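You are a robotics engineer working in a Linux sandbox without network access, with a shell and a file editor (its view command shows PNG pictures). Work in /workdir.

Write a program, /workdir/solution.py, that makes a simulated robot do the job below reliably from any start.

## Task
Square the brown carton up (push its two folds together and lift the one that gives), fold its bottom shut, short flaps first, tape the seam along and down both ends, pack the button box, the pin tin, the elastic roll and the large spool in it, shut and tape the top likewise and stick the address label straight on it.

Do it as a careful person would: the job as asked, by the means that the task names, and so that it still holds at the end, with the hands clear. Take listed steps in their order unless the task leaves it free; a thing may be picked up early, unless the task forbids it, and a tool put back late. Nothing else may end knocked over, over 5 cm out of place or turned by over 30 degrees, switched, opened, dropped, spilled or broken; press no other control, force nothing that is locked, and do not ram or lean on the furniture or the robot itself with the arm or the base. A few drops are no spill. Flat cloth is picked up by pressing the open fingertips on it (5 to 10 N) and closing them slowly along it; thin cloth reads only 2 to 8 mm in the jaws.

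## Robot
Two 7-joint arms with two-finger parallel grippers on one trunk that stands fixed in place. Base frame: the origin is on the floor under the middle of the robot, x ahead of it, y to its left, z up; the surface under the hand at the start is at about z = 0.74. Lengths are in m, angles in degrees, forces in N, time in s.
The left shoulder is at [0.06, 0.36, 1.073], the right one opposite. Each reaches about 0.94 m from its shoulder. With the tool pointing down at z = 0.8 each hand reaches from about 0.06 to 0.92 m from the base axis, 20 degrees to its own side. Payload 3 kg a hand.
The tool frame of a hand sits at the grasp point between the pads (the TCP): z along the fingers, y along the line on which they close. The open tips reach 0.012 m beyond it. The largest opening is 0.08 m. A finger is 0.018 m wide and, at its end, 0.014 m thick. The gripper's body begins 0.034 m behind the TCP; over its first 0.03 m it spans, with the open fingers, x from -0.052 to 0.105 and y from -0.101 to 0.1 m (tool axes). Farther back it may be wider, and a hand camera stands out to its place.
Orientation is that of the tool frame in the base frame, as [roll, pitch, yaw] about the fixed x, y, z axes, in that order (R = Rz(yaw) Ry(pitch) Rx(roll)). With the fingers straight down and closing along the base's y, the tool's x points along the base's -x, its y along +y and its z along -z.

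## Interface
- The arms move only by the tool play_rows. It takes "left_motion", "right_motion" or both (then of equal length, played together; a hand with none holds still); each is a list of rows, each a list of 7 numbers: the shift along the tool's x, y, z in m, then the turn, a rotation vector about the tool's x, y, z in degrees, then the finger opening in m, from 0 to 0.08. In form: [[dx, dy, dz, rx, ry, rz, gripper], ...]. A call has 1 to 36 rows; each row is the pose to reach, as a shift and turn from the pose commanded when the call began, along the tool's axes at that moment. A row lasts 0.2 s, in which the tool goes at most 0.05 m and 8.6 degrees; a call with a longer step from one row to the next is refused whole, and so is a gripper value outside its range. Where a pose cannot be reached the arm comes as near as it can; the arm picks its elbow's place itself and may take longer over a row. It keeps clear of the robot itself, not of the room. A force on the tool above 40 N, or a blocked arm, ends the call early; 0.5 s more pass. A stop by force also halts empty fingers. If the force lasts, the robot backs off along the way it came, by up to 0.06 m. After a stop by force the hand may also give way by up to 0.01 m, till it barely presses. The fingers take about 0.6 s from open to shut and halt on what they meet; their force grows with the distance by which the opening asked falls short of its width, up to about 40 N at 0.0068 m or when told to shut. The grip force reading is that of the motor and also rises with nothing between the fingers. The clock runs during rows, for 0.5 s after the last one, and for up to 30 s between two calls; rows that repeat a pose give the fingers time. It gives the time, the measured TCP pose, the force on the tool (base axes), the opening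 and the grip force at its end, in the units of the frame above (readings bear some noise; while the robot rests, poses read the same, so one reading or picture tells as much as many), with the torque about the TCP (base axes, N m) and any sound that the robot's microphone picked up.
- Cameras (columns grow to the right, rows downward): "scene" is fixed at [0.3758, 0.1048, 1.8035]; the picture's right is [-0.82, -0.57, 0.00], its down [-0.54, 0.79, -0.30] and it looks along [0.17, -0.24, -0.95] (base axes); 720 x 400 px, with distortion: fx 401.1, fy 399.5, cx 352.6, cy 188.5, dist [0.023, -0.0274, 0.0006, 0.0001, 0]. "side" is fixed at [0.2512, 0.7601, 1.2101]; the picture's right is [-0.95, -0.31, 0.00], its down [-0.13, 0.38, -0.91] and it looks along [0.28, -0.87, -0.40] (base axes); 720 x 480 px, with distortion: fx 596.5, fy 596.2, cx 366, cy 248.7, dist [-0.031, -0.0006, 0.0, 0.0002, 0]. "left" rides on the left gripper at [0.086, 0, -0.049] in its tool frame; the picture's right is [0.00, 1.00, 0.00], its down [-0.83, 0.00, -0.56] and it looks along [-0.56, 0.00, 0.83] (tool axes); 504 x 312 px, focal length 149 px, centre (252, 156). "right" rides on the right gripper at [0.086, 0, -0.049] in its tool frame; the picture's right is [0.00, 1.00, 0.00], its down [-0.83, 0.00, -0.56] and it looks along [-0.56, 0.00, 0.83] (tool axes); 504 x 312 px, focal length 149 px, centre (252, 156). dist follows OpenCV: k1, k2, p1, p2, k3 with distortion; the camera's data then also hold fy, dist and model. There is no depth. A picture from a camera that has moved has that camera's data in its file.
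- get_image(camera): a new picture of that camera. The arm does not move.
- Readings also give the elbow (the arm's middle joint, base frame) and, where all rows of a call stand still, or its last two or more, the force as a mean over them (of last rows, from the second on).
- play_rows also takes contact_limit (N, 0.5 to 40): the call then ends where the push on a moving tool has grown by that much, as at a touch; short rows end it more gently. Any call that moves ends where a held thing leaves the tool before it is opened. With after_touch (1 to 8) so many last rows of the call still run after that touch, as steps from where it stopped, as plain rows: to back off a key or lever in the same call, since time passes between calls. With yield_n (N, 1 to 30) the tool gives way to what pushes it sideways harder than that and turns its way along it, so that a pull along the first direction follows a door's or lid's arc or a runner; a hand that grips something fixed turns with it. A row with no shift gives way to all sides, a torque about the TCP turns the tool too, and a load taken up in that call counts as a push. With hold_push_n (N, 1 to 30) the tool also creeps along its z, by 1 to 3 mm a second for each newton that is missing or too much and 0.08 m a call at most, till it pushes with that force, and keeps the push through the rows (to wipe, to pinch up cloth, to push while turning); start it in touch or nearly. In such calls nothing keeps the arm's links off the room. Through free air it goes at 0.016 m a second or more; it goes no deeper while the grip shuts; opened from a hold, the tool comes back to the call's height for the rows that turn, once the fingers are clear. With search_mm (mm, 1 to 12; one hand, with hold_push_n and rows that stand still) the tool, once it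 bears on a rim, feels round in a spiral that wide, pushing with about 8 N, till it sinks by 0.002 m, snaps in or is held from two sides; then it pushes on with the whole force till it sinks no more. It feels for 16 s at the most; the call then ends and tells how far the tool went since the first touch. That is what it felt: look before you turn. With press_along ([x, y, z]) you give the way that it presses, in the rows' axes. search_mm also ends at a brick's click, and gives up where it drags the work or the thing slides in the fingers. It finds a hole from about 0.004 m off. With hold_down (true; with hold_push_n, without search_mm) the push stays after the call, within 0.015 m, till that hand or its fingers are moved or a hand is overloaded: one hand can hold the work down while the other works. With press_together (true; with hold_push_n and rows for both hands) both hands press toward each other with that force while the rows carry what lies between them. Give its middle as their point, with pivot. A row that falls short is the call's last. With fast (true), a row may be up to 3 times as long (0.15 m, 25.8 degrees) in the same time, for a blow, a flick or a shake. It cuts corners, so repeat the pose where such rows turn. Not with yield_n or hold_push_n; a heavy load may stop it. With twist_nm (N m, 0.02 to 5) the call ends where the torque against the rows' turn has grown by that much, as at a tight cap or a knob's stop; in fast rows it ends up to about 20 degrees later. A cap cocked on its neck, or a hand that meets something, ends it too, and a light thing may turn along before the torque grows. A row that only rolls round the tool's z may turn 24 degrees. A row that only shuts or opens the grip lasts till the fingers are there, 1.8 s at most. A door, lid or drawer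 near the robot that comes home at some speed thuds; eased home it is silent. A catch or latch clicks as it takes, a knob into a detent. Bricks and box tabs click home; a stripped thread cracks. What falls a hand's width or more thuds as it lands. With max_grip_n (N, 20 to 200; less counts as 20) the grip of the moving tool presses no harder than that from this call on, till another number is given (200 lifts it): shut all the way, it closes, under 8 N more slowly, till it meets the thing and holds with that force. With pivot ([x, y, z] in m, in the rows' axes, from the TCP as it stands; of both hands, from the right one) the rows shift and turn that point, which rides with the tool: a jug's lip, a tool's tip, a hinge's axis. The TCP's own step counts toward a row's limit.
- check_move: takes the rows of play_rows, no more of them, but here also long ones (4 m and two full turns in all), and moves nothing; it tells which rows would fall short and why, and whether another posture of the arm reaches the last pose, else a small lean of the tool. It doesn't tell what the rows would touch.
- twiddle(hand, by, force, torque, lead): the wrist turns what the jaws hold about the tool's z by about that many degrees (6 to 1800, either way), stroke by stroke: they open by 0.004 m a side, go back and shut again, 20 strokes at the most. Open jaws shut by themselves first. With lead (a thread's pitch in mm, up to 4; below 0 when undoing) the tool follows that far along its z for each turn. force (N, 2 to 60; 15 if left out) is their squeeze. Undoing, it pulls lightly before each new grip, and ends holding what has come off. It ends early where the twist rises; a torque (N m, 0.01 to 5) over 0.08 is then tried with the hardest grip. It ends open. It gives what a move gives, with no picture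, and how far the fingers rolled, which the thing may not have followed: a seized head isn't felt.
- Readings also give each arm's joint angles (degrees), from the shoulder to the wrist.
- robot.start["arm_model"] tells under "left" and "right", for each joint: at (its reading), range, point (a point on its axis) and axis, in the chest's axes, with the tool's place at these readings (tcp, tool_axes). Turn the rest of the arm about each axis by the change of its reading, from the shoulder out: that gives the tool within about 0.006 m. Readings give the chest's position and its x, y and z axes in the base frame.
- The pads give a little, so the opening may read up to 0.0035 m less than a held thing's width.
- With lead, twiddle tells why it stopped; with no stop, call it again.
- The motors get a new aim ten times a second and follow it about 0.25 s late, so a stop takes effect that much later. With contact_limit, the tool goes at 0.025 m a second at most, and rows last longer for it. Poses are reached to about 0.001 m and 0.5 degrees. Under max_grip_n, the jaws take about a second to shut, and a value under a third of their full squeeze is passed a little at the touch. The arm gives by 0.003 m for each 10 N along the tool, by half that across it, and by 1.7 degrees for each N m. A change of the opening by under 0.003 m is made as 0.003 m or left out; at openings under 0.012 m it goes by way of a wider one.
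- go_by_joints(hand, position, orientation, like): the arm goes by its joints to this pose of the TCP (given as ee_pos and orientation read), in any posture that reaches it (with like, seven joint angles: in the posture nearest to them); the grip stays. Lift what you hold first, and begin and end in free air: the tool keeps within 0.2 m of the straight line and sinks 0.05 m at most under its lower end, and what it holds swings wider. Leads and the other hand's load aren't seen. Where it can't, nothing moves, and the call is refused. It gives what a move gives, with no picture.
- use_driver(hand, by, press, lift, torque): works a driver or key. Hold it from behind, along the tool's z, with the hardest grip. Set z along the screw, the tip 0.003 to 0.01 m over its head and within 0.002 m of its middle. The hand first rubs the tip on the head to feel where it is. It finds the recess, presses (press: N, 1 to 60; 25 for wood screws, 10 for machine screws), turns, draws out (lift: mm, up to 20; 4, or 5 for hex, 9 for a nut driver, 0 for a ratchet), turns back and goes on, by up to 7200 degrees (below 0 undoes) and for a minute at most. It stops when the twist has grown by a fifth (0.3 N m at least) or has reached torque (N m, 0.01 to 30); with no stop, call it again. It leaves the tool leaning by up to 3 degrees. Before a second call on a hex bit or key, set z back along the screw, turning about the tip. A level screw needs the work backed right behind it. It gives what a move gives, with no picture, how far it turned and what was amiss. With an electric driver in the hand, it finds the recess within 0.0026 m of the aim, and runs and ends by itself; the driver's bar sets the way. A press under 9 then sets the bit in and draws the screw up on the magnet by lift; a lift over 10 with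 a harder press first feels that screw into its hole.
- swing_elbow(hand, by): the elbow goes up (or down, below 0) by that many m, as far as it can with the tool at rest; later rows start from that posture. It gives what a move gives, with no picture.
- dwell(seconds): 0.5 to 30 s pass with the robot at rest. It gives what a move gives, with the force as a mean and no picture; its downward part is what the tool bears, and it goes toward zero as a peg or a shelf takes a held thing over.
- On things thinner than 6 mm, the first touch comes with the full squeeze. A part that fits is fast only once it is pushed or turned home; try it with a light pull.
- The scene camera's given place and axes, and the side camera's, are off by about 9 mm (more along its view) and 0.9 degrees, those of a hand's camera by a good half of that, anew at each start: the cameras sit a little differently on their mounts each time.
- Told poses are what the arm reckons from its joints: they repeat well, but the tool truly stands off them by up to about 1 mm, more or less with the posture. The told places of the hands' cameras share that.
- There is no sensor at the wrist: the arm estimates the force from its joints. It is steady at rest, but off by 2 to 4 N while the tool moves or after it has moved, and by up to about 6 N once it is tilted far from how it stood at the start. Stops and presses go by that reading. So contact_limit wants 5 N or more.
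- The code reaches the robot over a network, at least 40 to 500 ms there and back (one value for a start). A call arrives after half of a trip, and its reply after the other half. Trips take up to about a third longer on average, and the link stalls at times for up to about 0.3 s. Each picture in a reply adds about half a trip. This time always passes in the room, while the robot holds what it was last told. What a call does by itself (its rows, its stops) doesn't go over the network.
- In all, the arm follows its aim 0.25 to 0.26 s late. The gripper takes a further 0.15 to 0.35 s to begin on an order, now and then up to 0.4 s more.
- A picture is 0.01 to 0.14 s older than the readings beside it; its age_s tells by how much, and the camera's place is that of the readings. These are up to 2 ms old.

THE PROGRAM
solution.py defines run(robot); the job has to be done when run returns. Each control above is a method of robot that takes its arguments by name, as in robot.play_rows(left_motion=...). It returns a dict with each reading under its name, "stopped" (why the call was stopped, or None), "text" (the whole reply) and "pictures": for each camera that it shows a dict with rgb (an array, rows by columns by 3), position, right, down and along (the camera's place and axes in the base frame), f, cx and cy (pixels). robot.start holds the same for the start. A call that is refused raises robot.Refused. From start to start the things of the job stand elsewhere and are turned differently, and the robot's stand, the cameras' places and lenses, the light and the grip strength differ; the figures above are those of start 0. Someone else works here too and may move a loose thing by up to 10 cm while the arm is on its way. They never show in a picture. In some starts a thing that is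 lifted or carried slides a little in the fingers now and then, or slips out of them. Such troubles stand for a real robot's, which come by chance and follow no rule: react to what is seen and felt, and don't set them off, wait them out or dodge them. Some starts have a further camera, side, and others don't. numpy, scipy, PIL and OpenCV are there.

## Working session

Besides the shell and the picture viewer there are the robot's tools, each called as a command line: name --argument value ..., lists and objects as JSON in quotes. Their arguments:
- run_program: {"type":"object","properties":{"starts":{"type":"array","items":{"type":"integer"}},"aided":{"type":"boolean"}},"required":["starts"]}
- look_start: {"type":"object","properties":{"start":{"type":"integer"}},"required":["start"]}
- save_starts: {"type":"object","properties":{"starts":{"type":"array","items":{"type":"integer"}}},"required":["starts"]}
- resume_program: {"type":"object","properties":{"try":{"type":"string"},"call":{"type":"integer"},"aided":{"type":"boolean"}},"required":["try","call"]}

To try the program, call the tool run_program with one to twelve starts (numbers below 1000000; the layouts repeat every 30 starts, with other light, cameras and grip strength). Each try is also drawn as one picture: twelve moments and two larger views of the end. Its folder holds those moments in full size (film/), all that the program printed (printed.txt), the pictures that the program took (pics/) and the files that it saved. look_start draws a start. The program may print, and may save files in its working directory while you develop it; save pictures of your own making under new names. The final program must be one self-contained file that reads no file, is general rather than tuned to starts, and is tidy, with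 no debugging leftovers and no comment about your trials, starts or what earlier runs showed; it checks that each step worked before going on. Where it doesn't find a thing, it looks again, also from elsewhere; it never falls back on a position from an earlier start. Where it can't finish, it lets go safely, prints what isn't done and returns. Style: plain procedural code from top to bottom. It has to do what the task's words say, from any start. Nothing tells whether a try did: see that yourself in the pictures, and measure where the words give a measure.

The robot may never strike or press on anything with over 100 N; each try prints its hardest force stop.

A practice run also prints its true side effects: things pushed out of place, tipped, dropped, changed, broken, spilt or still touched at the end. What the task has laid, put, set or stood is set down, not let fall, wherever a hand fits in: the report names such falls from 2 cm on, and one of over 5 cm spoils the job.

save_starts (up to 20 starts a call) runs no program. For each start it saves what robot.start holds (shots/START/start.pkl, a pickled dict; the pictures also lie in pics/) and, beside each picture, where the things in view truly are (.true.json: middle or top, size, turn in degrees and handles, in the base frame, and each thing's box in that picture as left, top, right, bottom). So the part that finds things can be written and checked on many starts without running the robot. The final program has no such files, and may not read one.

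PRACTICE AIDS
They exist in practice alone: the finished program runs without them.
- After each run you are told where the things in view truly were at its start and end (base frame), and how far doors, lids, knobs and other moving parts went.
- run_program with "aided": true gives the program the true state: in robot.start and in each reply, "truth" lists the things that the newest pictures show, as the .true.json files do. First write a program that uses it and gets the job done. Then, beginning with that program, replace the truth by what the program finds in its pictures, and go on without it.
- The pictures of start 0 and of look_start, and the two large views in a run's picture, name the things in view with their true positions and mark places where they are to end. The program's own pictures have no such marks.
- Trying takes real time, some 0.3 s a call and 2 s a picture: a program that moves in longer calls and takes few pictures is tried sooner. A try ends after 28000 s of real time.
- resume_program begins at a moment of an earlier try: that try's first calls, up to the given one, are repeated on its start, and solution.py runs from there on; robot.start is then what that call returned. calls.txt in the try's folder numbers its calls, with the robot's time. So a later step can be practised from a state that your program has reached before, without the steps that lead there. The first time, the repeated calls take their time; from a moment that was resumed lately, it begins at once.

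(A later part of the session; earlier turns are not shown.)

run_program --starts '[0,1,2,3,4,5,6,7]' --aided true

```text
start 0: the program crashed; ended at 192 s after 88 calls; force stops 0; side effects: none; picture: runs/071_start0/film.png
truly, at the start (base frame, m): brown carton middle [0.58, -0.15, 0.742], turned -90.0 degrees; button box middle [0.453, 0.183, 0.76], turned -11.0 degrees; brown carton inside top [0.535, -0.15, 0.813], turned -90.0 degrees; pin tin middle [0.554, 0.158, 0.758], turned -19.0 degrees; elastic roll middle [0.474, 0.268, 0.76], turned -14.0 degrees; large spool middle [0.575, 0.244, 0.776], turned -14.0 degrees; address label middle [0.719, 0.07, 0.815], turned -90.0 degrees; notions board middle [0.514, 0.213, 0.744], turned -14.0 degrees; grey cardigan middle [0.745, 0.309, 0.768], its own corners (two of the hem, then the upper outer ends) [[0.753, 0.383, 0.743], [0.815, 0.23, 0.743], [0.744, 0.255, 0.745], [0.688, 0.311, 0.742]], the middle of its top edge [0.802, 0.337, 0.742], 16% lying open; brown carton back top flap middle [0.666, -0.29, 0.751], turned to 0.0 degrees (shut 90.0, open 0.0); brown carton back wall middle [0.58, -0.29, 0.751], turned to 178.0 degrees (shut 90.0, open 0.0); brown carton back bottom flap middle [0.494, -0.29, 0.751], turned to 0.0 degrees (shut 90.0, open 0.0); label feeder middle [0.745, 0.07, 0.777], turned -90.0 degrees; brown carton front top flap middle [0.666, -0.15, 0.742], turned to 0.0 degrees (shut 90.0, open 0.0); brown carton left top flap middle [0.662, -0.12, 0.748], turned to 0.0 degrees (shut 90.0, open 0.0); brown carton left wall middle [0.58, -0.12, 0.748], turned to 2.0 degrees (shut 90.0, open 0.0)
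truly, at the end (base frame, m): brown carton middle [0.58, -0.15, 0.742], turned -90.0 degrees; button box middle [0.453, 0.183, 0.76], turned -11.0 degrees; brown carton inside top [0.535, -0.15, 0.813], turned -90.0 degrees; pin tin middle [0.554, 0.158, 0.758], turned -19.0 degrees; elastic roll middle [0.475, 0.268, 0.76], turned -14.0 degrees; large spool middle [0.575, 0.244, 0.776], turned -14.0 degrees; address label middle [0.719, 0.07, 0.815], turned -90.0 degrees; red tape gun middle [0.612, -0.52, 0.769], turned 10.0 degrees; orange shorts middle [0.725, -0.744, 0.782], its own corners (two of the hem, then the upper outer ends) [[0.677, -0.717, 0.741], [0.712, -0.801, 0.741], [0.763, -0.769, 0.744], [0.762, -0.719, 0.741]], the middle of its top edge [0.799, -0.725, 0.742], 19% lying open
truly, parts that move: brown carton back top flap turns from 90 (shut) to 0 (open) degrees: 0 at the start, 0 to 0 on the way, 0 at the end; brown carton back wall turns from 90 (shut) to 0 (open) degrees: 178 at the start, 178 to 178 on the way, 178 at the end; brown carton back bottom flap turns from 90 (shut) to 0 (open) degrees: 0 at the start, 0 to 0 on the way, 0 at the end; brown carton front top flap turns from 90 (shut) to 0 (open) degrees: 0 at the start, 0 to 0 on the way, 0 at the end; brown carton left top flap turns from 90 (shut) to 0 (open) degrees: 0 at the start, 0 to 0 on the way, 0 at the end; brown carton left wall turns from 90 (shut) to 0 (open) degrees: 2 at the start, 2 to 2 on the way, 2 at the end; brown carton left bottom flap turns from 90 (shut) to 0 (open) degrees: 0 at the start, 0 to 0 on the way, 0 at the end; brown carton front bottom flap turns from 90 (shut) to 0 (open) degrees: 0 at the start, 0 to 0 on the way, 0 at the end
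gun [([-39, 18, 1], 0.0218), ([-40, 17, 1], 0.0218), ([-38, 18, 0], 0.0218)]
items [[1, 0, 12], [0, 0, 14], [0, 0, 14], [0, 0, 31]]
Traceback (most recent call last):
  File "solution.py", line 31, in run
    go('left',vec(0.3,0.6,1.1),aim(80,20));go('right',vec(0.3,-0.6,1.1),aim(-80,20))
    ~~^^^^^^^^^^^^^^^^^^^^^^^^^^^^^^^^^^^^
  File "main", line 184, in go
  File "main", line 176, in move
m.Trouble: a pose is out of reach

start 1: the program crashed; ended at 18 s after 11 calls; force stops 1, the hardest at 40 N; side effects: none; picture: runs/071_start1/film.png
truly, at the start (base frame, m): brown carton middle [0.622, -0.143, 0.742], turned -96.0 degrees; button box middle [0.599, 0.195, 0.76], turned -104.0 degrees; brown carton inside top [0.577, -0.138, 0.813], turned -96.0 degrees; pin tin middle [0.569, 0.095, 0.758], turned -112.0 degrees; elastic roll middle [0.683, 0.169, 0.76], turned -107.0 degrees; large spool middle [0.653, 0.07, 0.776], turned -107.0 degrees; address label middle [0.841, 0.005, 0.815], turned -64.0 degrees; notions board middle [0.626, 0.132, 0.744], turned -107.0 degrees; brown carton back wall middle [0.608, -0.282, 0.751], turned to 178.0 degrees (shut 90.0, open 0.0); brown carton back top flap middle [0.694, -0.291, 0.751], turned to 0.0 degrees (shut 90.0, open 0.0); brown carton left wall middle [0.625, -0.113, 0.748], turned to 2.0 degrees (shut 90.0, open 0.0); brown carton back bottom flap middle [0.522, -0.273, 0.751], turned to 0.0 degrees (shut 90.0, open 0.0); brown carton right wall middle [0.605, -0.312, 0.744], turned to 2.0 degrees (shut 90.0, open 0.0); brown carton front top flap middle [0.708, -0.151, 0.742], turned to 0.0 degrees (shut 90.0, open 0.0); brown carton left top flap middle [0.707, -0.121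, 0.748], turned to 0.0 degrees (shut 90.0, open 0.0); grey cardigan middle [0.845, 0.259, 0.768], its own corners (two of the hem, then the upper outer ends) [[0.853, 0.333, 0.743], [0.915, 0.18, 0.743], [0.844, 0.205, 0.745], [0.788, 0.261, 0.742]], the middle of its top edge [0.903, 0.287, 0.742], 16% lying open
truly, at the end (base frame, m): button box middle [0.599, 0.195, 0.76], turned -104.0 degrees; brown carton inside top [0.577, -0.138, 0.813], turned -96.0 degrees; pin tin middle [0.569, 0.095, 0.758], turned -112.0 degrees; elastic roll middle [0.683, 0.169, 0.76], turned -107.0 degrees; large spool middle [0.653, 0.07, 0.776], turned -107.0 degrees; address label middle [0.841, 0.005, 0.815], turned -64.0 degrees; red tape gun middle [0.593, -0.476, 0.795], turned 11.0 degrees; orange shorts middle [0.825, -0.794, 0.782], its own corners (two of the hem, then the upper outer ends) [[0.777, -0.767, 0.741], [0.812, -0.851, 0.741], [0.863, -0.819, 0.744], [0.862, -0.769, 0.741]], the middle of its top edge [0.899, -0.775, 0.742], 19% lying open; notions board middle [0.626, 0.132, 0.744], turned -107.0 degrees; brown carton right top flap middle [0.687, -0.32, 0.744], turned to -0.0 degrees (shut 90.0, open 0.0); brown carton right wall middle [0.605, -0.312, 0.744], turned to 2.0 degrees (shut 90.0, open 0.0); brown carton back top flap middle [0.694, -0.291, 0.751], turned to 0.0 degrees (shut 90.0, open 0.0); brown carton back wall middle [0.608, -0.282, 0.751], turned to 178.0 degrees (shut 90.0, open 0.0); brown carton right bottom flap middle [0.523, -0.304, 0.744], turned to -0.0 degrees (shut 90.0, open 0.0); brown carton left bottom flap middle [0.543, -0.104, 0.748], turned to 0.0 degrees (shut 90.0, open 0.0)
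truly, parts that move: brown carton back wall turns from 90 (shut) to 0 (open) degrees: 178 at the start, 178 to 178 on the way, 178 at the end; brown carton back top flap turns from 90 (shut) to 0 (open) degrees: 0 at the start, 0 to 0 on the way, 0 at the end; brown carton left wall turns from 90 (shut) to 0 (open) degrees: 2 at the start, 2 to 2 on the way, 2 at the end; brown carton back bottom flap turns from 90 (shut) to 0 (open) degrees: 0 at the start, 0 to 0 on the way, 0 at the end; brown carton right wall turns from 90 (shut) to 0 (open) degrees: 2 at the start, 2 to 2 on the way, 2 at the end; brown carton front top flap turns from 90 (shut) to 0 (open) degrees: 0 at the start, 0 to 0 on the way, 0 at the end; brown carton left top flap turns from 90 (shut) to 0 (open) degrees: 0 at the start, 0 to 0 on the way, 0 at the end; brown carton right bottom flap turns from 90 (shut) to 0 (open) degrees: -0 at the start, -0 to -0 on the way, -0 at the end
Traceback (most recent call last):
  File "solution.py", line 12, in run
    take_gun();t0=S['reply']['time']
    ~~~~~~~~^^
  File "main", line 462, in take_gun
  File "main", line 176, in move
m.Trouble: a pose is out of reach

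During handling of the above exception, another exception occurred:

Traceback (most recent call last):
  File "solution.py", line 19, in run
    o.append((str(e)[:50],S['reply']['time'],measured('right')[0].round(2).tolist()));go('right',vec(0.5,-0.35,1.15),down(0),0.08);shot('fall','right');t=spy.truth['red tape gun'];o.append((t['centre'],t['yaw'],t['tilt']))
                                                                                      ~~^^^^^^^^^^^^^^^^^^^^^^^^^^^^^^^^^^^^^^^^^^
  File "main", line 184, in go
  File "main", line 176, in move
m.Trouble: stopped in row 1 (right hand): the force on the tool passed its limit at 40 N (the readings are from after the stop); the commanded pose is now the measured one

start 2: the program crashed; ended at 194 s after 88 calls; force stops 0; side effects: none; picture: runs/071_start2/film.png
truly, at the start (base frame, m): brown carton middle [0.66, -0.128, 0.742], turned -76.0 degrees; button box middle [0.71, 0.101, 0.76], turned 95.0 degrees; brown carton inside top [0.617, -0.139, 0.813], turned -76.0 degrees; pin tin middle [0.706, 0.205, 0.758], turned 87.0 degrees; elastic roll middle [0.622, 0.098, 0.76], turned 92.0 degrees; large spool middle [0.618, 0.202, 0.776], turned 92.0 degrees; address label middle [0.836, 0.106, 0.815], turned -79.0 degrees; brown carton back bottom flap middle [0.609, -0.285, 0.751], turned to 0.0 degrees (shut 90.0, open 0.0); brown carton front bottom flap middle [0.577, -0.149, 0.742], turned to 0.0 degrees (shut 90.0, open 0.0); brown carton left bottom flap middle [0.573, -0.118, 0.748], turned to 0.0 degrees (shut 90.0, open 0.0); brown carton back wall middle [0.693, -0.264, 0.751], turned to 178.0 degrees (shut 90.0, open 0.0); brown carton left wall middle [0.653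, -0.099, 0.748], turned to 2.0 degrees (shut 90.0, open 0.0); notions board middle [0.664, 0.151, 0.744], turned 92.0 degrees; brown carton back top flap middle [0.777, -0.244, 0.751], turned to 0.0 degrees (shut 90.0, open 0.0); brown carton left top flap middle [0.734, -0.08, 0.748], turned to 0.0 degrees (shut 90.0, open 0.0); brown carton front top flap middle [0.744, -0.108, 0.742], turned to 0.0 degrees (shut 90.0, open 0.0)
truly, at the end (base frame, m): brown carton middle [0.66, -0.128, 0.742], turned -76.0 degrees; button box middle [0.711, 0.101, 0.76], turned 95.0 degrees; brown carton inside top [0.617, -0.139, 0.813], turned -76.0 degrees; pin tin middle [0.706, 0.205, 0.758], turned 87.0 degrees; elastic roll middle [0.622, 0.098, 0.76], turned 92.0 degrees; large spool middle [0.618, 0.201, 0.776], turned 92.0 degrees; address label middle [0.836, 0.106, 0.815], turned -79.0 degrees
truly, parts that move: brown carton back bottom flap turns from 90 (shut) to 0 (open) degrees: 0 at the start, 0 to 0 on the way, 0 at the end; brown carton front bottom flap turns from 90 (shut) to 0 (open) degrees: 0 at the start, 0 to 0 on the way, 0 at the end; brown carton left bottom flap turns from 90 (shut) to 0 (open) degrees: 0 at the start, 0 to 0 on the way, 0 at the end; brown carton back wall turns from 90 (shut) to 0 (open) degrees: 178 at the start, 178 to 178 on the way, 178 at the end; brown carton left wall turns from 90 (shut) to 0 (open) degrees: 2 at the start, 2 to 2 on the way, 2 at the end; brown carton back top flap turns from 90 (shut) to 0 (open) degrees: 0 at the start, 0 to 0 on the way, 0 at the end; brown carton left top flap turns from 90 (shut) to 0 (open) degrees: 0 at the start, 0 to 0 on the way, 0 at the end; brown carton front top flap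 turns from 90 (shut) to 0 (open) degrees: 0 at the start, 0 to 0 on the way, 0 at the end
gun [([-37, 17, 0], 0.022), ([-38, 17, 0], 0.022), ([-39, 19, 0], 0.022)]
items [[1, -1, 13], [1, 0, 20], [1, 0, 15], [0, -1, 30]]
Traceback (most recent call last):
  File "solution.py", line 31, in run
    go('left',vec(0.3,0.6,1.1),aim(80,20));go('right',vec(0.3,-0.6,1.1),aim(-80,20))
    ~~^^^^^^^^^^^^^^^^^^^^^^^^^^^^^^^^^^^^
  File "main", line 184, in go
  File "main", line 176, in move
m.Trouble: a pose is out of reach

start 3: the program crashed; ended at 197 s after 88 calls; force stops 0; side effects: none; picture: runs/071_start3/film.png
truly, at the start (base frame, m): brown carton middle [0.576, -0.046, 0.742], turned -81.0 degrees; button box middle [0.533, 0.181, 0.76], turned 63.0 degrees; brown carton inside top [0.532, -0.052, 0.813], turned -81.0 degrees; pin tin middle [0.586, 0.271, 0.758], turned 55.0 degrees; elastic roll middle [0.458, 0.226, 0.76], turned 60.0 degrees; large spool middle [0.51, 0.315, 0.776], turned 60.0 degrees; address label middle [0.735, 0.158, 0.815], turned -95.0 degrees; notions board middle [0.522, 0.248, 0.744], turned 60.0 degrees; brown carton left bottom flap middle [0.49, -0.028, 0.748], turned to 0.0 degrees (shut 90.0, open 0.0); brown carton front bottom flap middle [0.49, -0.059, 0.742], turned to 0.0 degrees (shut 90.0, open 0.0); grey cardigan middle [0.745, 0.359, 0.768], its own corners (two of the hem, then the upper outer ends) [[0.753, 0.433, 0.743], [0.815, 0.28, 0.743], [0.744, 0.305, 0.745], [0.688, 0.361, 0.742]], the middle of its top edge [0.802, 0.387, 0.742], 16% lying open; brown carton left wall middle [0.571, -0.016, 0.748], turned to 2.0 degrees (shut 90.0, open 0.0); brown carton back bottom flap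 middle [0.512, -0.197, 0.751], turned to 0.0 degrees (shut 90.0, open 0.0); brown carton back wall middle [0.597, -0.184, 0.751], turned to 178.0 degrees (shut 90.0, open 0.0); brown carton left top flap middle [0.653, -0.003, 0.748], turned to 0.0 degrees (shut 90.0, open 0.0); brown carton front top flap middle [0.661, -0.032, 0.742], turned to 0.0 degrees (shut 90.0, open 0.0)
truly, at the end (base frame, m): brown carton middle [0.576, -0.046, 0.742], turned -81.0 degrees; button box middle [0.534, 0.181, 0.76], turned 62.0 degrees; brown carton inside top [0.532, -0.052, 0.813], turned -81.0 degrees; pin tin middle [0.578, 0.263, 0.758], turned 55.0 degrees; elastic roll middle [0.458, 0.226, 0.76], turned 59.0 degrees; large spool middle [0.511, 0.315, 0.776], turned 59.0 degrees; address label middle [0.735, 0.158, 0.815], turned -95.0 degrees; red tape gun middle [0.592, -0.439, 0.769], turned 26.0 degrees; orange shorts middle [0.725, -0.694, 0.782], its own corners (two of the hem, then the upper outer ends) [[0.677, -0.667, 0.741], [0.712, -0.751, 0.741], [0.763, -0.719, 0.744], [0.762, -0.669, 0.741]], the middle of its top edge [0.799, -0.675, 0.742], 19% lying open
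truly, parts that move: brown carton left bottom flap turns from 90 (shut) to 0 (open) degrees: 0 at the start, 0 to 0 on the way, 0 at the end; brown carton front bottom flap turns from 90 (shut) to 0 (open) degrees: 0 at the start, 0 to 0 on the way, 0 at the end; brown carton left wall turns from 90 (shut) to 0 (open) degrees: 2 at the start, 2 to 2 on the way, 2 at the end; brown carton back bottom flap turns from 90 (shut) to 0 (open) degrees: 0 at the start, 0 to 0 on the way, 0 at the end; brown carton back wall turns from 90 (shut) to 0 (open) degrees: 178 at the start, 178 to 178 on the way, 178 at the end; brown carton left top flap turns from 90 (shut) to 0 (open) degrees: 0 at the start, 0 to 0 on the way, 0 at the end; brown carton front top flap turns from 90 (shut) to 0 (open) degrees: 0 at the start, 0 to 0 on the way, 0 at the end; brown carton back top flap turns from 90 (shut) to 0 (open) degrees: 0 at the start, 0 to 0 on the way, 0 at the end
gun [([-36, 18, 1], 0.022), ([-38, 18, 1], 0.022), ([-39, 18, 0], 0.022)]
items [[-12, 0, 42], [0, 0, 14], [0, -1, 14], [0, -1, 30]]
Traceback (most recent call last):
  File "solution.py", line 31, in run
    go('left',vec(0.3,0.6,1.1),aim(80,20));go('right',vec(0.3,-0.6,1.1),aim(-80,20))
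    ~~^^^^^^^^^^^^^^^^^^^^^^^^^^^^^^^^^^^^
  File "main", line 184, in go
  File "main", line 176, in move
m.Trouble: a pose is out of reach

start 4: the program crashed; ended at 115 s after 53 calls; force stops 0; side effects: none; picture: runs/071_start4/film.png
truly, at the start (base frame, m): brown carton middle [0.617, -0.205, 0.742], turned -44.0 degrees; button box middle [0.599, 0.01, 0.76], turned 71.0 degrees; brown carton inside top [0.586, -0.237, 0.813], turned -44.0 degrees; pin tin middle [0.638, 0.106, 0.758], turned 63.0 degrees; elastic roll middle [0.518, 0.042, 0.76], turned 68.0 degrees; large spool middle [0.557, 0.139, 0.776], turned 68.0 degrees; address label middle [0.797, -0.028, 0.815], turned -103.0 degrees; grey cardigan middle [0.795, 0.209, 0.768], its own corners (two of the hem, then the upper outer ends) [[0.803, 0.283, 0.743], [0.865, 0.13, 0.743], [0.794, 0.155, 0.745], [0.738, 0.211, 0.742]], the middle of its top edge [0.853, 0.237, 0.742], 16% lying open; notions board middle [0.578, 0.074, 0.744], turned 68.0 degrees; brown carton left bottom flap middle [0.538, -0.243, 0.748], turned to 0.0 degrees (shut 90.0, open 0.0); brown carton front bottom flap middle [0.557, -0.267, 0.742], turned to 0.0 degrees (shut 90.0, open 0.0); brown carton left wall middle [0.596, -0.184, 0.748], turned to 2.0 degrees (shut 90.0, open 0.0); brown carton back bottom flap middle [0.657, -0.364, 0.751], turned to 0.0 degrees (shut 90.0, open 0.0); brown carton back wall middle [0.717, -0.303, 0.751], turned to 178.0 degrees (shut 90.0, open 0.0); label feeder middle [0.822, -0.033, 0.777], turned -103.0 degrees; brown carton left top flap middle [0.653, -0.125, 0.748], turned to 0.0 degrees (shut 90.0, open 0.0)
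truly, at the end (base frame, m): brown carton middle [0.613, -0.192, 0.745], turned -41.0 degrees; button box middle [0.598, 0.01, 0.76], turned 71.0 degrees; brown carton inside top [0.586, -0.227, 0.817], turned -41.0 degrees; pin tin middle [0.638, 0.106, 0.758], turned 63.0 degrees; elastic roll middle [0.517, 0.042, 0.76], turned 68.0 degrees; large spool middle [0.556, 0.139, 0.776], turned 68.0 degrees; address label middle [0.797, -0.028, 0.815], turned -103.0 degrees
truly, parts that move: brown carton left bottom flap turns from 90 (shut) to 0 (open) degrees: 0 at the start, 0 to 0.1 on the way, 0.1 at the end; brown carton front bottom flap turns from 90 (shut) to 0 (open) degrees: 0 at the start, 0 to 0.1 on the way, 0.1 at the end; brown carton left wall turns from 90 (shut) to 0 (open) degrees: 2 at the start, 2 to 2 on the way, 2 at the end; brown carton back bottom flap turns from 90 (shut) to 0 (open) degrees: 0 at the start, 0 to 0.3 on the way, 0.3 at the end; brown carton back wall turns from 90 (shut) to 0 (open) degrees: 178 at the start, 178 to 178 on the way, 178 at the end; brown carton left top flap turns from 90 (shut) to 0 (open) degrees: 0 at the start, -0.6 to 0 on the way, -0.6 at the end; brown carton back top flap turns from 90 (shut) to 0 (open) degrees: 0 at the start, 0 to 0 on the way, 0 at the end; brown carton front top flap turns from 90 (shut) to 0 (open) degrees: 1.1 at the start, 1.1 to 1.1 on the way, 1.1 at the end
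gun [('a pose is out of reach', 15.6, [0.58, -0.64, 1.03]), ([0.612, -0.623, 1.051], 25.0, 72)]
items [[1, 0, 12], [0, 0, 14], [1, 0, 14], [1, -1, 30]]
Traceback (most recent call last):
  File "solution.py", line 31, in run
    go('left',vec(0.3,0.6,1.1),aim(80,20));go('right',vec(0.3,-0.6,1.1),aim(-80,20))
    ~~^^^^^^^^^^^^^^^^^^^^^^^^^^^^^^^^^^^^
  File "main", line 184, in go
  File "main", line 176, in move
m.Trouble: a pose is out of reach

start 5: the program crashed; ended at 207 s after 87 calls; force stops 0; side effects: none; picture: runs/071_start5/film.png
truly, at the start (base frame, m): brown carton middle [0.58, -0.269, 0.742], turned -51.0 degrees; button box middle [0.558, 0.136, 0.76], turned -114.0 degrees; brown carton inside top [0.546, -0.297, 0.813], turned -51.0 degrees; pin tin middle [0.511, 0.044, 0.758], turned -122.0 degrees; elastic roll middle [0.637, 0.097, 0.76], turned -117.0 degrees; large spool middle [0.59, 0.004, 0.776], turned -117.0 degrees; address label middle [0.787, -0.026, 0.815], turned -96.0 degrees; brown carton left bottom flap middle [0.497, -0.298, 0.748], turned to 0.0 degrees (shut 90.0, open 0.0); brown carton front bottom flap middle [0.513, -0.324, 0.742], turned to 0.0 degrees (shut 90.0, open 0.0); brown carton left wall middle [0.561, -0.246, 0.748], turned to 2.0 degrees (shut 90.0, open 0.0); grey cardigan middle [0.795, 0.209, 0.768], its own corners (two of the hem, then the upper outer ends) [[0.803, 0.283, 0.743], [0.865, 0.13, 0.743], [0.794, 0.155, 0.745], [0.738, 0.211, 0.742]], the middle of its top edge [0.853, 0.237, 0.742], 16% lying open; notions board middle [0.574, 0.07, 0.744], turned -117.0 degrees; brown carton back bottom flap middle [0.602, -0.432, 0.751], turned to 0.0 degrees (shut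 90.0, open 0.0); brown carton left top flap middle [0.625, -0.193, 0.748], turned to 0.0 degrees (shut 90.0, open 0.0); brown carton back wall middle [0.669, -0.377, 0.751], turned to 178.0 degrees (shut 90.0, open 0.0); brown carton front top flap middle [0.647, -0.214, 0.742], turned to 0.0 degrees (shut 90.0, open 0.0)
truly, at the end (base frame, m): brown carton middle [0.58, -0.269, 0.742], turned -51.0 degrees; button box middle [0.559, 0.136, 0.76], turned -114.0 degrees; brown carton inside top [0.546, -0.297, 0.813], turned -51.0 degrees; pin tin middle [0.512, 0.044, 0.758], turned -122.0 degrees; elastic roll middle [0.638, 0.097, 0.76], turned -116.0 degrees; large spool middle [0.59, 0.004, 0.776], turned -117.0 degrees; address label middle [0.787, -0.026, 0.815], turned -96.0 degrees; brown carton back bottom flap middle [0.602, -0.432, 0.751], turned to 0.0 degrees (shut 90.0, open 0.0); red tape gun middle [0.675, -0.556, 0.769], turned 10.0 degrees; brown carton front bottom flap middle [0.513, -0.324, 0.742], turned to 0.0 degrees (shut 90.0, open 0.0)
truly, parts that move: brown carton left bottom flap turns from 90 (shut) to 0 (open) degrees: 0 at the start, 0 to 0 on the way, 0 at the end; brown carton front bottom flap turns from 90 (shut) to 0 (open) degrees: 0 at the start, 0 to 0 on the way, 0 at the end; brown carton left wall turns from 90 (shut) to 0 (open) degrees: 2 at the start, 2 to 2 on the way, 2 at the end; brown carton back bottom flap turns from 90 (shut) to 0 (open) degrees: 0 at the start, 0 to 0 on the way, 0 at the end; brown carton left top flap turns from 90 (shut) to 0 (open) degrees: 0 at the start, 0 to 0 on the way, 0 at the end; brown carton back wall turns from 90 (shut) to 0 (open) degrees: 178 at the start, 178 to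 178 on the way, 178 at the end; brown carton front top flap turns from 90 (shut) to 0 (open) degrees: 0 at the start, 0 to 0 on the way, 0 at the end; brown carton back top flap turns from 90 (shut) to 0 (open) degrees: 0 at the start, 0 to 0 on the way, 0 at the end
gun [([-38, 17, 0], 0.0219), ([-39, 18, -1], 0.0219), ([-37, 18, 0], 0.0219)]
items [[0, 0, 13], [0, 0, 14], [0, 0, 19], [0, 0, 30]]
Traceback (most recent call last):
  File "solution.py", line 31, in run
    go('left',vec(0.3,0.6,1.1),aim(80,20));go('right',vec(0.3,-0.6,1.1),aim(-80,20))
    ~~^^^^^^^^^^^^^^^^^^^^^^^^^^^^^^^^^^^^
  File "main", line 184, in go
  File "main", line 176, in move
m.Trouble: a pose is out of reach

start 6: the program crashed; ended at 189 s after 86 calls; force stops 0; side effects: none; picture: runs/071_start6/film.png
truly, at the start (base frame, m): brown carton middle [0.464, -0.192, 0.742], turned -62.0 degrees; button box middle [0.4, 0.102, 0.76], turned -86.0 degrees; brown carton inside top [0.424, -0.213, 0.813], turned -62.0 degrees; pin tin middle [0.402, -0.002, 0.758], turned -94.0 degrees; elastic roll middle [0.488, 0.104, 0.76], turned -89.0 degrees; large spool middle [0.49, 0.0, 0.776], turned -89.0 degrees; address label middle [0.624, 0.046, 0.815], turned -95.0 degrees; brown carton back wall middle [0.529, -0.316, 0.751], turned to 178.0 degrees (shut 90.0, open 0.0); brown carton back top flap middle [0.605, -0.276, 0.751], turned to 0.0 degrees (shut 90.0, open 0.0); brown carton back bottom flap middle [0.452, -0.356, 0.751], turned to 0.0 degrees (shut 90.0, open 0.0); red tape gun middle [0.489, -0.536, 0.769], turned 13.0 degrees; grey cardigan middle [0.645, 0.259, 0.768], its own corners (two of the hem, then the upper outer ends) [[0.653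, 0.333, 0.743], [0.715, 0.18, 0.743], [0.644, 0.205, 0.745], [0.588, 0.261, 0.742]], the middle of its top edge [0.703, 0.287, 0.742], 16% lying open; label feeder middle [0.65, 0.043, 0.777], turned -95.0 degrees; carton leaflet middle [0.862, -0.378, 0.873], turned -86.0 degrees; notions board middle [0.445, 0.051, 0.744], turned -89.0 degrees; brown carton front top flap middle [0.54, -0.152, 0.742], turned to 0.0 degrees (shut 90.0, open 0.0)
truly, at the end (base frame, m): brown carton middle [0.464, -0.192, 0.742], turned -62.0 degrees; button box middle [0.4, 0.102, 0.76], turned -86.0 degrees; brown carton inside top [0.424, -0.213, 0.813], turned -62.0 degrees; pin tin middle [0.402, -0.002, 0.758], turned -94.0 degrees; elastic roll middle [0.488, 0.104, 0.76], turned -90.0 degrees; large spool middle [0.49, 0.0, 0.776], turned -89.0 degrees; address label middle [0.624, 0.046, 0.815], turned -95.0 degrees; red tape gun middle [0.488, -0.536, 0.769], turned 13.0 degrees; orange shorts middle [0.625, -0.794, 0.782], its own corners (two of the hem, then the upper outer ends) [[0.577, -0.767, 0.741], [0.612, -0.851, 0.741], [0.663, -0.819, 0.744], [0.662, -0.769, 0.741]], the middle of its top edge [0.699, -0.775, 0.742], 19% lying open; brown carton back bottom flap middle [0.452, -0.356, 0.751], turned to 0.0 degrees (shut 90.0, open 0.0); brown carton back wall middle [0.529, -0.316, 0.751], turned to 178.0 degrees (shut 90.0, open 0.0)
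truly, parts that move: brown carton back wall turns from 90 (shut) to 0 (open) degrees: 178 at the start, 178 to 178 on the way, 178 at the end; brown carton back top flap turns from 90 (shut) to 0 (open) degrees: 0 at the start, 0 to 0 on the way, 0 at the end; brown carton back bottom flap turns from 90 (shut) to 0 (open) degrees: 0 at the start, 0 to 0 on the way, 0 at the end; brown carton front top flap turns from 90 (shut) to 0 (open) degrees: 0 at the start, 0 to 0 on the way, 0 at the end; brown carton left top flap turns from 90 (shut) to 0 (open) degrees: 0 at the start, 0 to 0 on the way, 0 at the end; brown carton front bottom flap turns from 90 (shut) to 0 (open) degrees: 0 at the start, 0 to 0 on the way, 0 at the end; brown carton left bottom flap turns from 90 (shut) to 0 (open) degrees: 0 at the start, 0 to 0 on the way, 0 at the end; brown carton right bottom flap turns from 90 (shut) to 0 (open) degrees: -0 at the start, -0 to -0 on the way, -0 at the end
gun [([-37, 17, 0], 0.0218), ([-39, 18, 0], 0.0218), ([-38, 17, 3], 0.0218)]
items [[0, 0, 12], [0, 0, 14], [0, 0, 21], [0, 0, 30]]
Traceback (most recent call last):
  File "solution.py", line 31, in run
    go('left',vec(0.3,0.6,1.1),aim(80,20));go('right',vec(0.3,-0.6,1.1),aim(-80,20))
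    ~~^^^^^^^^^^^^^^^^^^^^^^^^^^^^^^^^^^^^
  File "main", line 184, in go
  File "main", line 176, in move
m.Trouble: a pose is out of reach

start 7: the program crashed; ended at 203 s after 84 calls; force stops 0; side effects: none; picture: runs/071_start7/film.png
truly, at the start (base frame, m): brown carton middle [0.651, -0.278, 0.742], turned -44.0 degrees; button box middle [0.596, 0.052, 0.76], turned -87.0 degrees; brown carton inside top [0.62, -0.31, 0.813], turned -44.0 degrees; pin tin middle [0.596, -0.052, 0.758], turned -95.0 degrees; elastic roll middle [0.684, 0.052, 0.76], turned -90.0 degrees; large spool middle [0.684, -0.052, 0.776], turned -90.0 degrees; address label middle [0.834, -0.014, 0.815], turned -104.0 degrees; brown carton left bottom flap middle [0.572, -0.316, 0.748], turned to 0.0 degrees (shut 90.0, open 0.0); brown carton front bottom flap middle [0.591, -0.34, 0.742], turned to 0.0 degrees (shut 90.0, open 0.0); brown carton left wall middle [0.629, -0.257, 0.748], turned to 2.0 degrees (shut 90.0, open 0.0); brown carton back bottom flap middle [0.692, -0.437, 0.751], turned to 0.0 degrees (shut 90.0, open 0.0); brown carton back wall middle [0.752, -0.375, 0.751], turned to 178.0 degrees (shut 90.0, open 0.0); notions board middle [0.64, 0.0, 0.744], turned -90.0 degrees; brown carton left top flap middle [0.687, -0.197, 0.748], turned to 0.0 degrees (shut 90.0, open 0.0); brown carton front top flap middle [0.711, -0.215, 0.742], turned to 0.0 degrees (shut 90.0, open 0.0); brown carton back top flap middle [0.812, -0.312, 0.751], turned to 0.0 degrees (shut 90.0, open 0.0)
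truly, at the end (base frame, m): brown carton middle [0.651, -0.278, 0.742], turned -44.0 degrees; button box middle [0.596, 0.052, 0.76], turned -87.0 degrees; brown carton inside top [0.62, -0.31, 0.813], turned -44.0 degrees; pin tin middle [0.596, -0.051, 0.758], turned -95.0 degrees; elastic roll middle [0.684, 0.052, 0.76], turned -90.0 degrees; large spool middle [0.684, -0.052, 0.776], turned -90.0 degrees; address label middle [0.834, -0.014, 0.815], turned -104.0 degrees; red tape gun middle [0.679, -0.62, 0.769], turned 11.0 degrees; brown carton back bottom flap middle [0.692, -0.437, 0.751], turned to 0.0 degrees (shut 90.0, open 0.0); brown carton front bottom flap middle [0.591, -0.34, 0.742], turned to 0.0 degrees (shut 90.0, open 0.0)
truly, parts that move: brown carton left bottom flap turns from 90 (shut) to 0 (open) degrees: 0 at the start, 0 to 0 on the way, 0 at the end; brown carton front bottom flap turns from 90 (shut) to 0 (open) degrees: 0 at the start, 0 to 0 on the way, 0 at the end; brown carton left wall turns from 90 (shut) to 0 (open) degrees: 2 at the start, 2 to 2 on the way, 2 at the end; brown carton back bottom flap turns from 90 (shut) to 0 (open) degrees: 0 at the start, 0 to 0 on the way, 0 at the end; brown carton back wall turns from 90 (shut) to 0 (open) degrees: 178 at the start, 178 to 178 on the way, 178 at the end; brown carton left top flap turns from 90 (shut) to 0 (open) degrees: 0 at the start, 0 to 0 on the way, 0 at the end; brown carton front top flap turns from 90 (shut) to 0 (open) degrees: 0 at the start, 0 to 0 on the way, 0 at the end; brown carton back top flap turns from 90 (shut) to 0 (open) degrees: 0 at the start, 0 to 0 on the way, 0 at the end
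gun [([-38, 17, 0], 0.0219), ([-38, 17, 0], 0.0219), ([-39, 17, 1], 0.0219)]
items [[1, 0, 12], [1, 0, 14], [0, 0, 16], [0, 0, 30]]
Traceback (most recent call last):
  File "solution.py", line 31, in run
    go('left',vec(0.3,0.6,1.1),aim(80,20));go('right',vec(0.3,-0.6,1.1),aim(-80,20))
    ~~^^^^^^^^^^^^^^^^^^^^^^^^^^^^^^^^^^^^
  File "main", line 184, in go
  File "main", line 176, in move
m.Trouble: a pose is out of reach
```

```bash
cd /workdir; tail -5 runs/071_start1/log.txt | cut -c1-420; sed -n '3,10p' runs/071_start4/log.txt | cut -c1-400; grep -h "take_gun:462" runs/071_start*/log.txt | cut -c1-130 | awk 'NR%3==1'; cat w/ik.py | head -60; grep -h tape_seam runs/057_start0/log.txt | cut -c1-140
```

```text
#7 t=10 take_gun:457 R[ 0.692 -0.634 0.769] F[ 1 -1 0] w49.9 j[-21 49 -3 92 4 39 -36] e1.22  Wr=2 Wb=178
#8 t=12 take_gun:458 R[ 0.692 -0.634 0.769] F[ 2 -2 0] w21.8 j[-21 49 -3 92 4 39 -36] e1.22  Wr=2 Wb=178
#9 t=13 take_gun:461 R[ 0.692 -0.634 0.789] F[ 1 0 -5] w21.8 j[-21 47 -3 92 3 41 -35] e1.23  Wr=2 Wb=178
#10 t=16 take_gun:462 R[ 0.662 -0.634 1.012] F[ 3 0 -6] w21.8 j[-43 71 18 25 34 127 -30] e1.10 !! right hand out of reach, approached as far as the arm can: row 12 (row 12: the arm is stretched; short by 0.01 m and 4.0 degrees) Wr=2 Wb=178
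#11 t=18 run:19 R[ 0.658 -0.624 1.017] F[2 0 0] w79.6 j[-44 59 15 45 34 119 -36] e1.17 !! stopped in row 1 (right hand): the force on the tool passed its limit at 40 N (the readings are from after the stop); the commanded pose is now the measured one Wr=2 Wb=178
#5 t=5 reach:206 R[ 0.612 -0.645 1.019] F[1 0 0] w80.0 j[-48 17 23 106 -7 59 -47] e1.35  C[0.617,-0.205,0.742] -44/0 Wb=178
#6 t=6 take_gun:456 R[ 0.613 -0.644 0.87 ] F[2 0 0] w49.9 j[-44 29 18 111 -14 42 -43] e1.31  C[0.617,-0.205,0.742] -44/0 Wb=178
#7 t=9 take_gun:457 R[ 0.614 -0.644 0.769] F[ 2 1 -1] w49.9 j[-42 41 15 108 -19 33 -40] e1.26  C[0.617,-0.205,0.742] -44/0 Wb=178
#8 t=11 take_gun:458 R[ 0.614 -0.644 0.769] F[1 1 2] w22.0 j[-42 41 15 108 -19 33 -40] e1.26  C[0.617,-0.205,0.742] -44/0 Wb=178
#9 t=12 take_gun:461 R[ 0.613 -0.645 0.789] F[ 3 0 -5] w22.0 j[-43 39 16 110 -18 34 -41] e1.27  C[0.617,-0.205,0.742] -44/0 Wb=178
#10 t=16 take_gun:462 R[ 0.58 -0.643 1.034] F[ 2 0 -6] w22.0 j[-54 73 47 30 10 141 -32] e1.11 !! right hand out of reach, approached as far as the arm can: row 13 (row 13: the arm is stretched; short by 0.007 m and 3.0 degrees) C[0.617,-0.205,0.742] -44/0
#11 t=19 run:19 R[ 0.5 -0.351 1.149] F[ 2 -1 0] w80.0 j[-69 -44 54 127 34 83 -28] e1.33  C[0.613,-0.192,0.745] -41/2 Wl=2
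#13 t=22 reach:206 R[ 0.45 -0.6 1.08] F[2 0 0] w80.0 j[-12 -16 -18 134 -6 62 -27] e1.40  C[0.613,-0.192,0.745] -41/2
#10 t=16 take_gun:462 R[ 0.536 -0.543 1.08 ] F[ 0 -1 1] w21.8 j[-50 33 11 93 52 126 -45] e1.29  C[0.58,-0.15,0.742] -90/0 Wb=178
#10 t=16 take_gun:462 R[ 0.662 -0.634 1.012] F[ 3 0 -6] w21.8 j[-43 71 18 25 34 127 -30] e1.10 !! right hand out of reach, approac
#38 t=74 take_gun:462 R[ 0.653 -0.484 1.08 ] F[ 1 2 -6] w22.0 j[-46 48 24 73 54 119 -31] e1.23  C[0.66,-0.128,0.742] -76/0 Wb=178 
#38 t=72 take_gun:462 R[ 0.525 -0.472 1.079] F[ 2 -1 -2] w22.0 j[-21 33 -14 92 51 139 -56] e1.29  C[0.576,-0.046,0.742] -81/0 Wl=2
#24 t=50 take_gun:462 R[ 0.601 -0.58 1.08 ] F[ 2 1 -1] w21.9 j[-56 50 24 70 50 126 -32] e1.22  C[0.58,-0.269,0.742] -51/0 Wb=178
#24 t=45 take_gun:462 R[ 0.415 -0.561 1.08 ] F[-1 -1 -4] w21.8 j[-21 26 -32 105 44 141 -69] e1.32  C[0.464,-0.192,0.742] -62/0 Wb=
#24 t=52 take_gun:462 R[ 0.605 -0.648 1.08 ] F[ 2 3 -4] w21.9 j[-56 69 31 39 47 136 -18] e1.12  C[0.651,-0.278,0.742] -44/0
import numpy as np,pickle
from scipy.spatial.transform import Rotation as Rot
_s=pickle.load(open('/workdir/shots/0/start.pkl','rb'));AM=_s['arm_model'];CH=np.array([0,0,1.073])
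M={h:{k:np.array(v,float) for k,v in AM[h].items()} for h in AM}
def _rot(a,t):
    K=np.array([[0,-a[2],a[1]],[a[2],0,-a[0]],[-a[1],a[0],0]])
    return np.eye(3)+np.sin(t)[:,None,None]*K+(1-np.cos(t))[:,None,None]*(K@K)
def fk(h,q):
    """q (N,7) deg -> p,R,points,axes"""
    m=M[h];q=np.atleast_2d(q);N=len(q);R=np.tile(np.eye(3),(N,1,1));t=np.zeros((N,3));P=[];A=[]
    for i in range(7):
        a=m['axis'][i]/np.linalg.norm(m['axis'][i]);p=m['point'][i]
        P.append(R@p+t+CH);A.append(R@a)
        Ri=_rot(a,np.radians(q[:,i]-m['at'][i]))
        t=t+np.einsum('nij,nj->ni',R,p-Ri@p);R=R@Ri
    return R@m['tcp']+t+CH,R@m['tool_axes'].T,np.stack(P,1),np.stack(A,1)
def solve(h,p,R,q,it=60,bias=0.3):
    m=M[h];lo,hi=m['range'].T;q=np.array(np.atleast_2d(q),float);mid=(lo+hi)/2;half=(hi-lo)/2
    for k in range(it):
        pp,RR,P,A=fk(h,q)
        e=np.c_[p-pp,0.3*Rot.from_matrix(R@RR.transpose(0,2,1)).as_rotvec()]
        J=np.concatenate([np.cross(A,pp[:,None]-P),0.3*A],2).transpose(0,2,1)
        Ji=J.transpose(0,2,1)@np.linalg.inv(J@J.transpose(0,2,1)+1e-4*np.eye(6))
        dq=np.einsum('nij,nj->ni',Ji,e)
        if k<it-8:
            n=-bias*((q-mid)/half)**5;n[:,2]-=bias*0.15*np.radians(q[:,2])
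            dq+=n-np.einsum('nij,nj->ni',Ji@J,n)
        dq*=np.minimum(1,0.4/np.abs(dq).max(1,keepdims=True).clip(1e-9))
        q=np.clip(q+np.degrees(dq),lo,hi)
    pp,RR,P,A=fk(h,q)
    err=np.linalg.norm(np.c_[p-pp,0.3*Rot.from_matrix(R@RR.transpose(0,2,1)).as_rotvec()],axis=1)
    return q,err,np.minimum(q-lo,hi-q).min(1),P
HOME=np.array([10,15,0,120,0,45,0.])
def path(h,poses,q0=None):
    """follow poses from natural posture; returns joints, errs, margins"""
    q=HOME if q0 is None else q0;Q=[];E=[];G=[]
    for i,(p,R) in enumerate(poses):
        q,e,g,P=solve(h,p,R,q,it=60 if i==0 else 20);Q.append(q[0]);E.append(e[0]);G.append(g[0])
    return np.array(Q),np.array(E),np.array(G)
def allsol(h,p,R,n=40,seed=0):
    lo,hi=M[h]['range'].T;rg=np.random.default_rng(seed);q=rg.uniform(lo,hi,(n,7));q[:,:3]=rg.uniform([-60,-30,-60],[60,60,60],(n,3))
    q,e,g,P=solve(h,p,R,q,it=100);ok=e<0.002;o=[]
    for i in np.argsort(-g):
        if ok[i] and all(np.abs(q[i]-x).max()>25 for x,_,_ in o): o.append((q[i],g[i],P[i]))
    return o
#70 t=178 tape_seam:438 L[ 0.518 -0.201 1.009] F[0 2 2] w59.5 j[ 55 32 5 88 127 -17 59] e1.30  C[0.579,-0.128,0.861] -177/90 Bb=52 Bf=52 Bl=
#71 t=181 tape_seam:439 L[ 0.518 -0.201 0.928] F[-1 2 24] w59.5 j[ 80 41 -25 93 134 -2 68] e1.27  C[0.579,-0.124,0.861] -177/90 Bb=90 Bf=90 
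#72 t=187 tape_seam:441 R[ 0.831 -0.187 0.999] F[0 1 1] w21.8 j[-15 68 25 50 66 87 96] e1.12  C[0.579,-0.124,0.861] -177/90 Bb=90 Bf=90 Bl=9
#73 t=190 tape_seam:442 R[ 0.81 -0.189 0.999] F[ 7 2 -1] w21.8 j[-18 61 26 63 67 84 89] e1.16  C[0.578,-0.124,0.861] -177/90 Bb=90 Bf=90 Bl=
#74 t=193 tape_seam:443 R[ 0.809 -0.189 1.046] F[ 6 1 -2] w22.1 j[-18 57 27 65 68 85 93] e1.19 !! heard: rip, rip C[0.577,-0.124,0.862] -177
#75 t=200 tape_seam:444 R[ 0.718 -0.192 1.103] F[2 2 2] w21.8 j[-28 35 32 94 73 84 57] e1.29 !! heard: rip C[0.578,-0.124,0.861] -177/90 Bb=
#76 t=204 tape_seam:446 R[ 0.594 -0.199 1.109] F[1 1 8] w21.8 j[-37 14 33 121 80 90 36] e1.36 !! heard: rip, rip C[0.578,-0.124,0.861] -177/
#77 t=208 tape_seam:448 L[ 0.579 -0.14 0.938] F[-1 1 3] w59.5 j[ 55 32 -18 104 94 44 61] e1.30  C[0.578,-0.124,0.861] -177/90 Bb=90 Bf=90 Bl
#78 t=209 tape_seam:450 L[ 0.58 -0.141 0.928] F[-1 1 19] w59.5 j[ 54 33 -18 103 96 44 59] e1.29  C[0.578,-0.124,0.861] -177/90 Bb=90 Bf=90 B
#79 t=216 tape_seam:452 R[ 0.354 -0.212 1.054] F[1 2 2] w22.1 j[-41 -20 27 164 80 108 -23] e1.40 !! heard: rip, rip, rip, rip C[0.578,-0.124
#80 t=223 tape_seam:453 R[ 0.288 -0.216 0.954] F[ 1 1 -1] w21.8 j[-41 -4 25 171 72 96 -73] e1.39  C[0.578,-0.124,0.861] -177/90 Bb=90 Bf=90 
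#81 t=224 tape_seam:455 R[ 0.295 -0.215 0.954] F[-6 0 1] w21.8 j[-41 -4 26 170 73 96 -72] e1.39 !! heard: rip C[0.582,-0.125,0.861] -176/90 
#82 t=227 tape_seam:456 R[ 0.3 -0.215 0.912] F[-3 1 0] w21.8 j[-40 10 25 166 71 88 -73] e1.37 !! heard: rip C[0.582,-0.125,0.861] -175/90 Bb
#83 t=231 tape_seam:459 R[ 0.367 -0.212 0.999] F[-1 0 1] w21.8 j[-38 -5 26 160 77 98 -22] e1.39  C[0.585,-0.125,0.861] -175/90 Bb=90 Bf=90 B
#84 t=232 tape_seam:459 R[ 0.386 -0.21 1.01 ] F[-2 2 2] w21.8 j[-37 -5 26 158 78 98 -12] e1.39  C[0.585,-0.125,0.861] -175/90 Bb=90 Bf=90 Bl
#85 t=234 tape_seam:459 R[ 0.402 -0.209 1.019] F[-8 1 3] w21.8 j[-37 -4 26 155 79 98 -4] e1.39  C[0.589,-0.125,0.861] -174/90 Bb=90 Bf=90 Bl
#86 t=236 tape_seam:459 R[ 0.42 -0.208 1.025] F[-9 0 5] w21.8 j[-36 -2 26 152 79 98 4] e1.39  C[0.596,-0.125,0.861] -173/90 Bb=90 Bf=90 Bl=9
#87 t=237 tape_seam:459 R[ 0.439 -0.206 1.03 ] F[-8 0 9] w21.8 j[-36 0 26 149 79 97 11] e1.39  C[0.605,-0.124,0.861] -173/90 Bb=90 Bf=90 Bl=
#88 t=241 tape_seam:462 R[ 0.399 -0.209 1.177] F[ 0 1 -1] w21.8 j[-39 -30 23 154 86 114 32] e1.39 !! heard: snap C[0.605,-0.124,0.861] -173/
#89 t=243 tape_seam:463 L[ 0.575 -0.048 1.079] F[0 1 1] w59.5 j[ 56 10 -25 114 62 46 85] e1.37  C[0.605,-0.124,0.861] -173/90 Bb=90 Bf=90 Bl
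```

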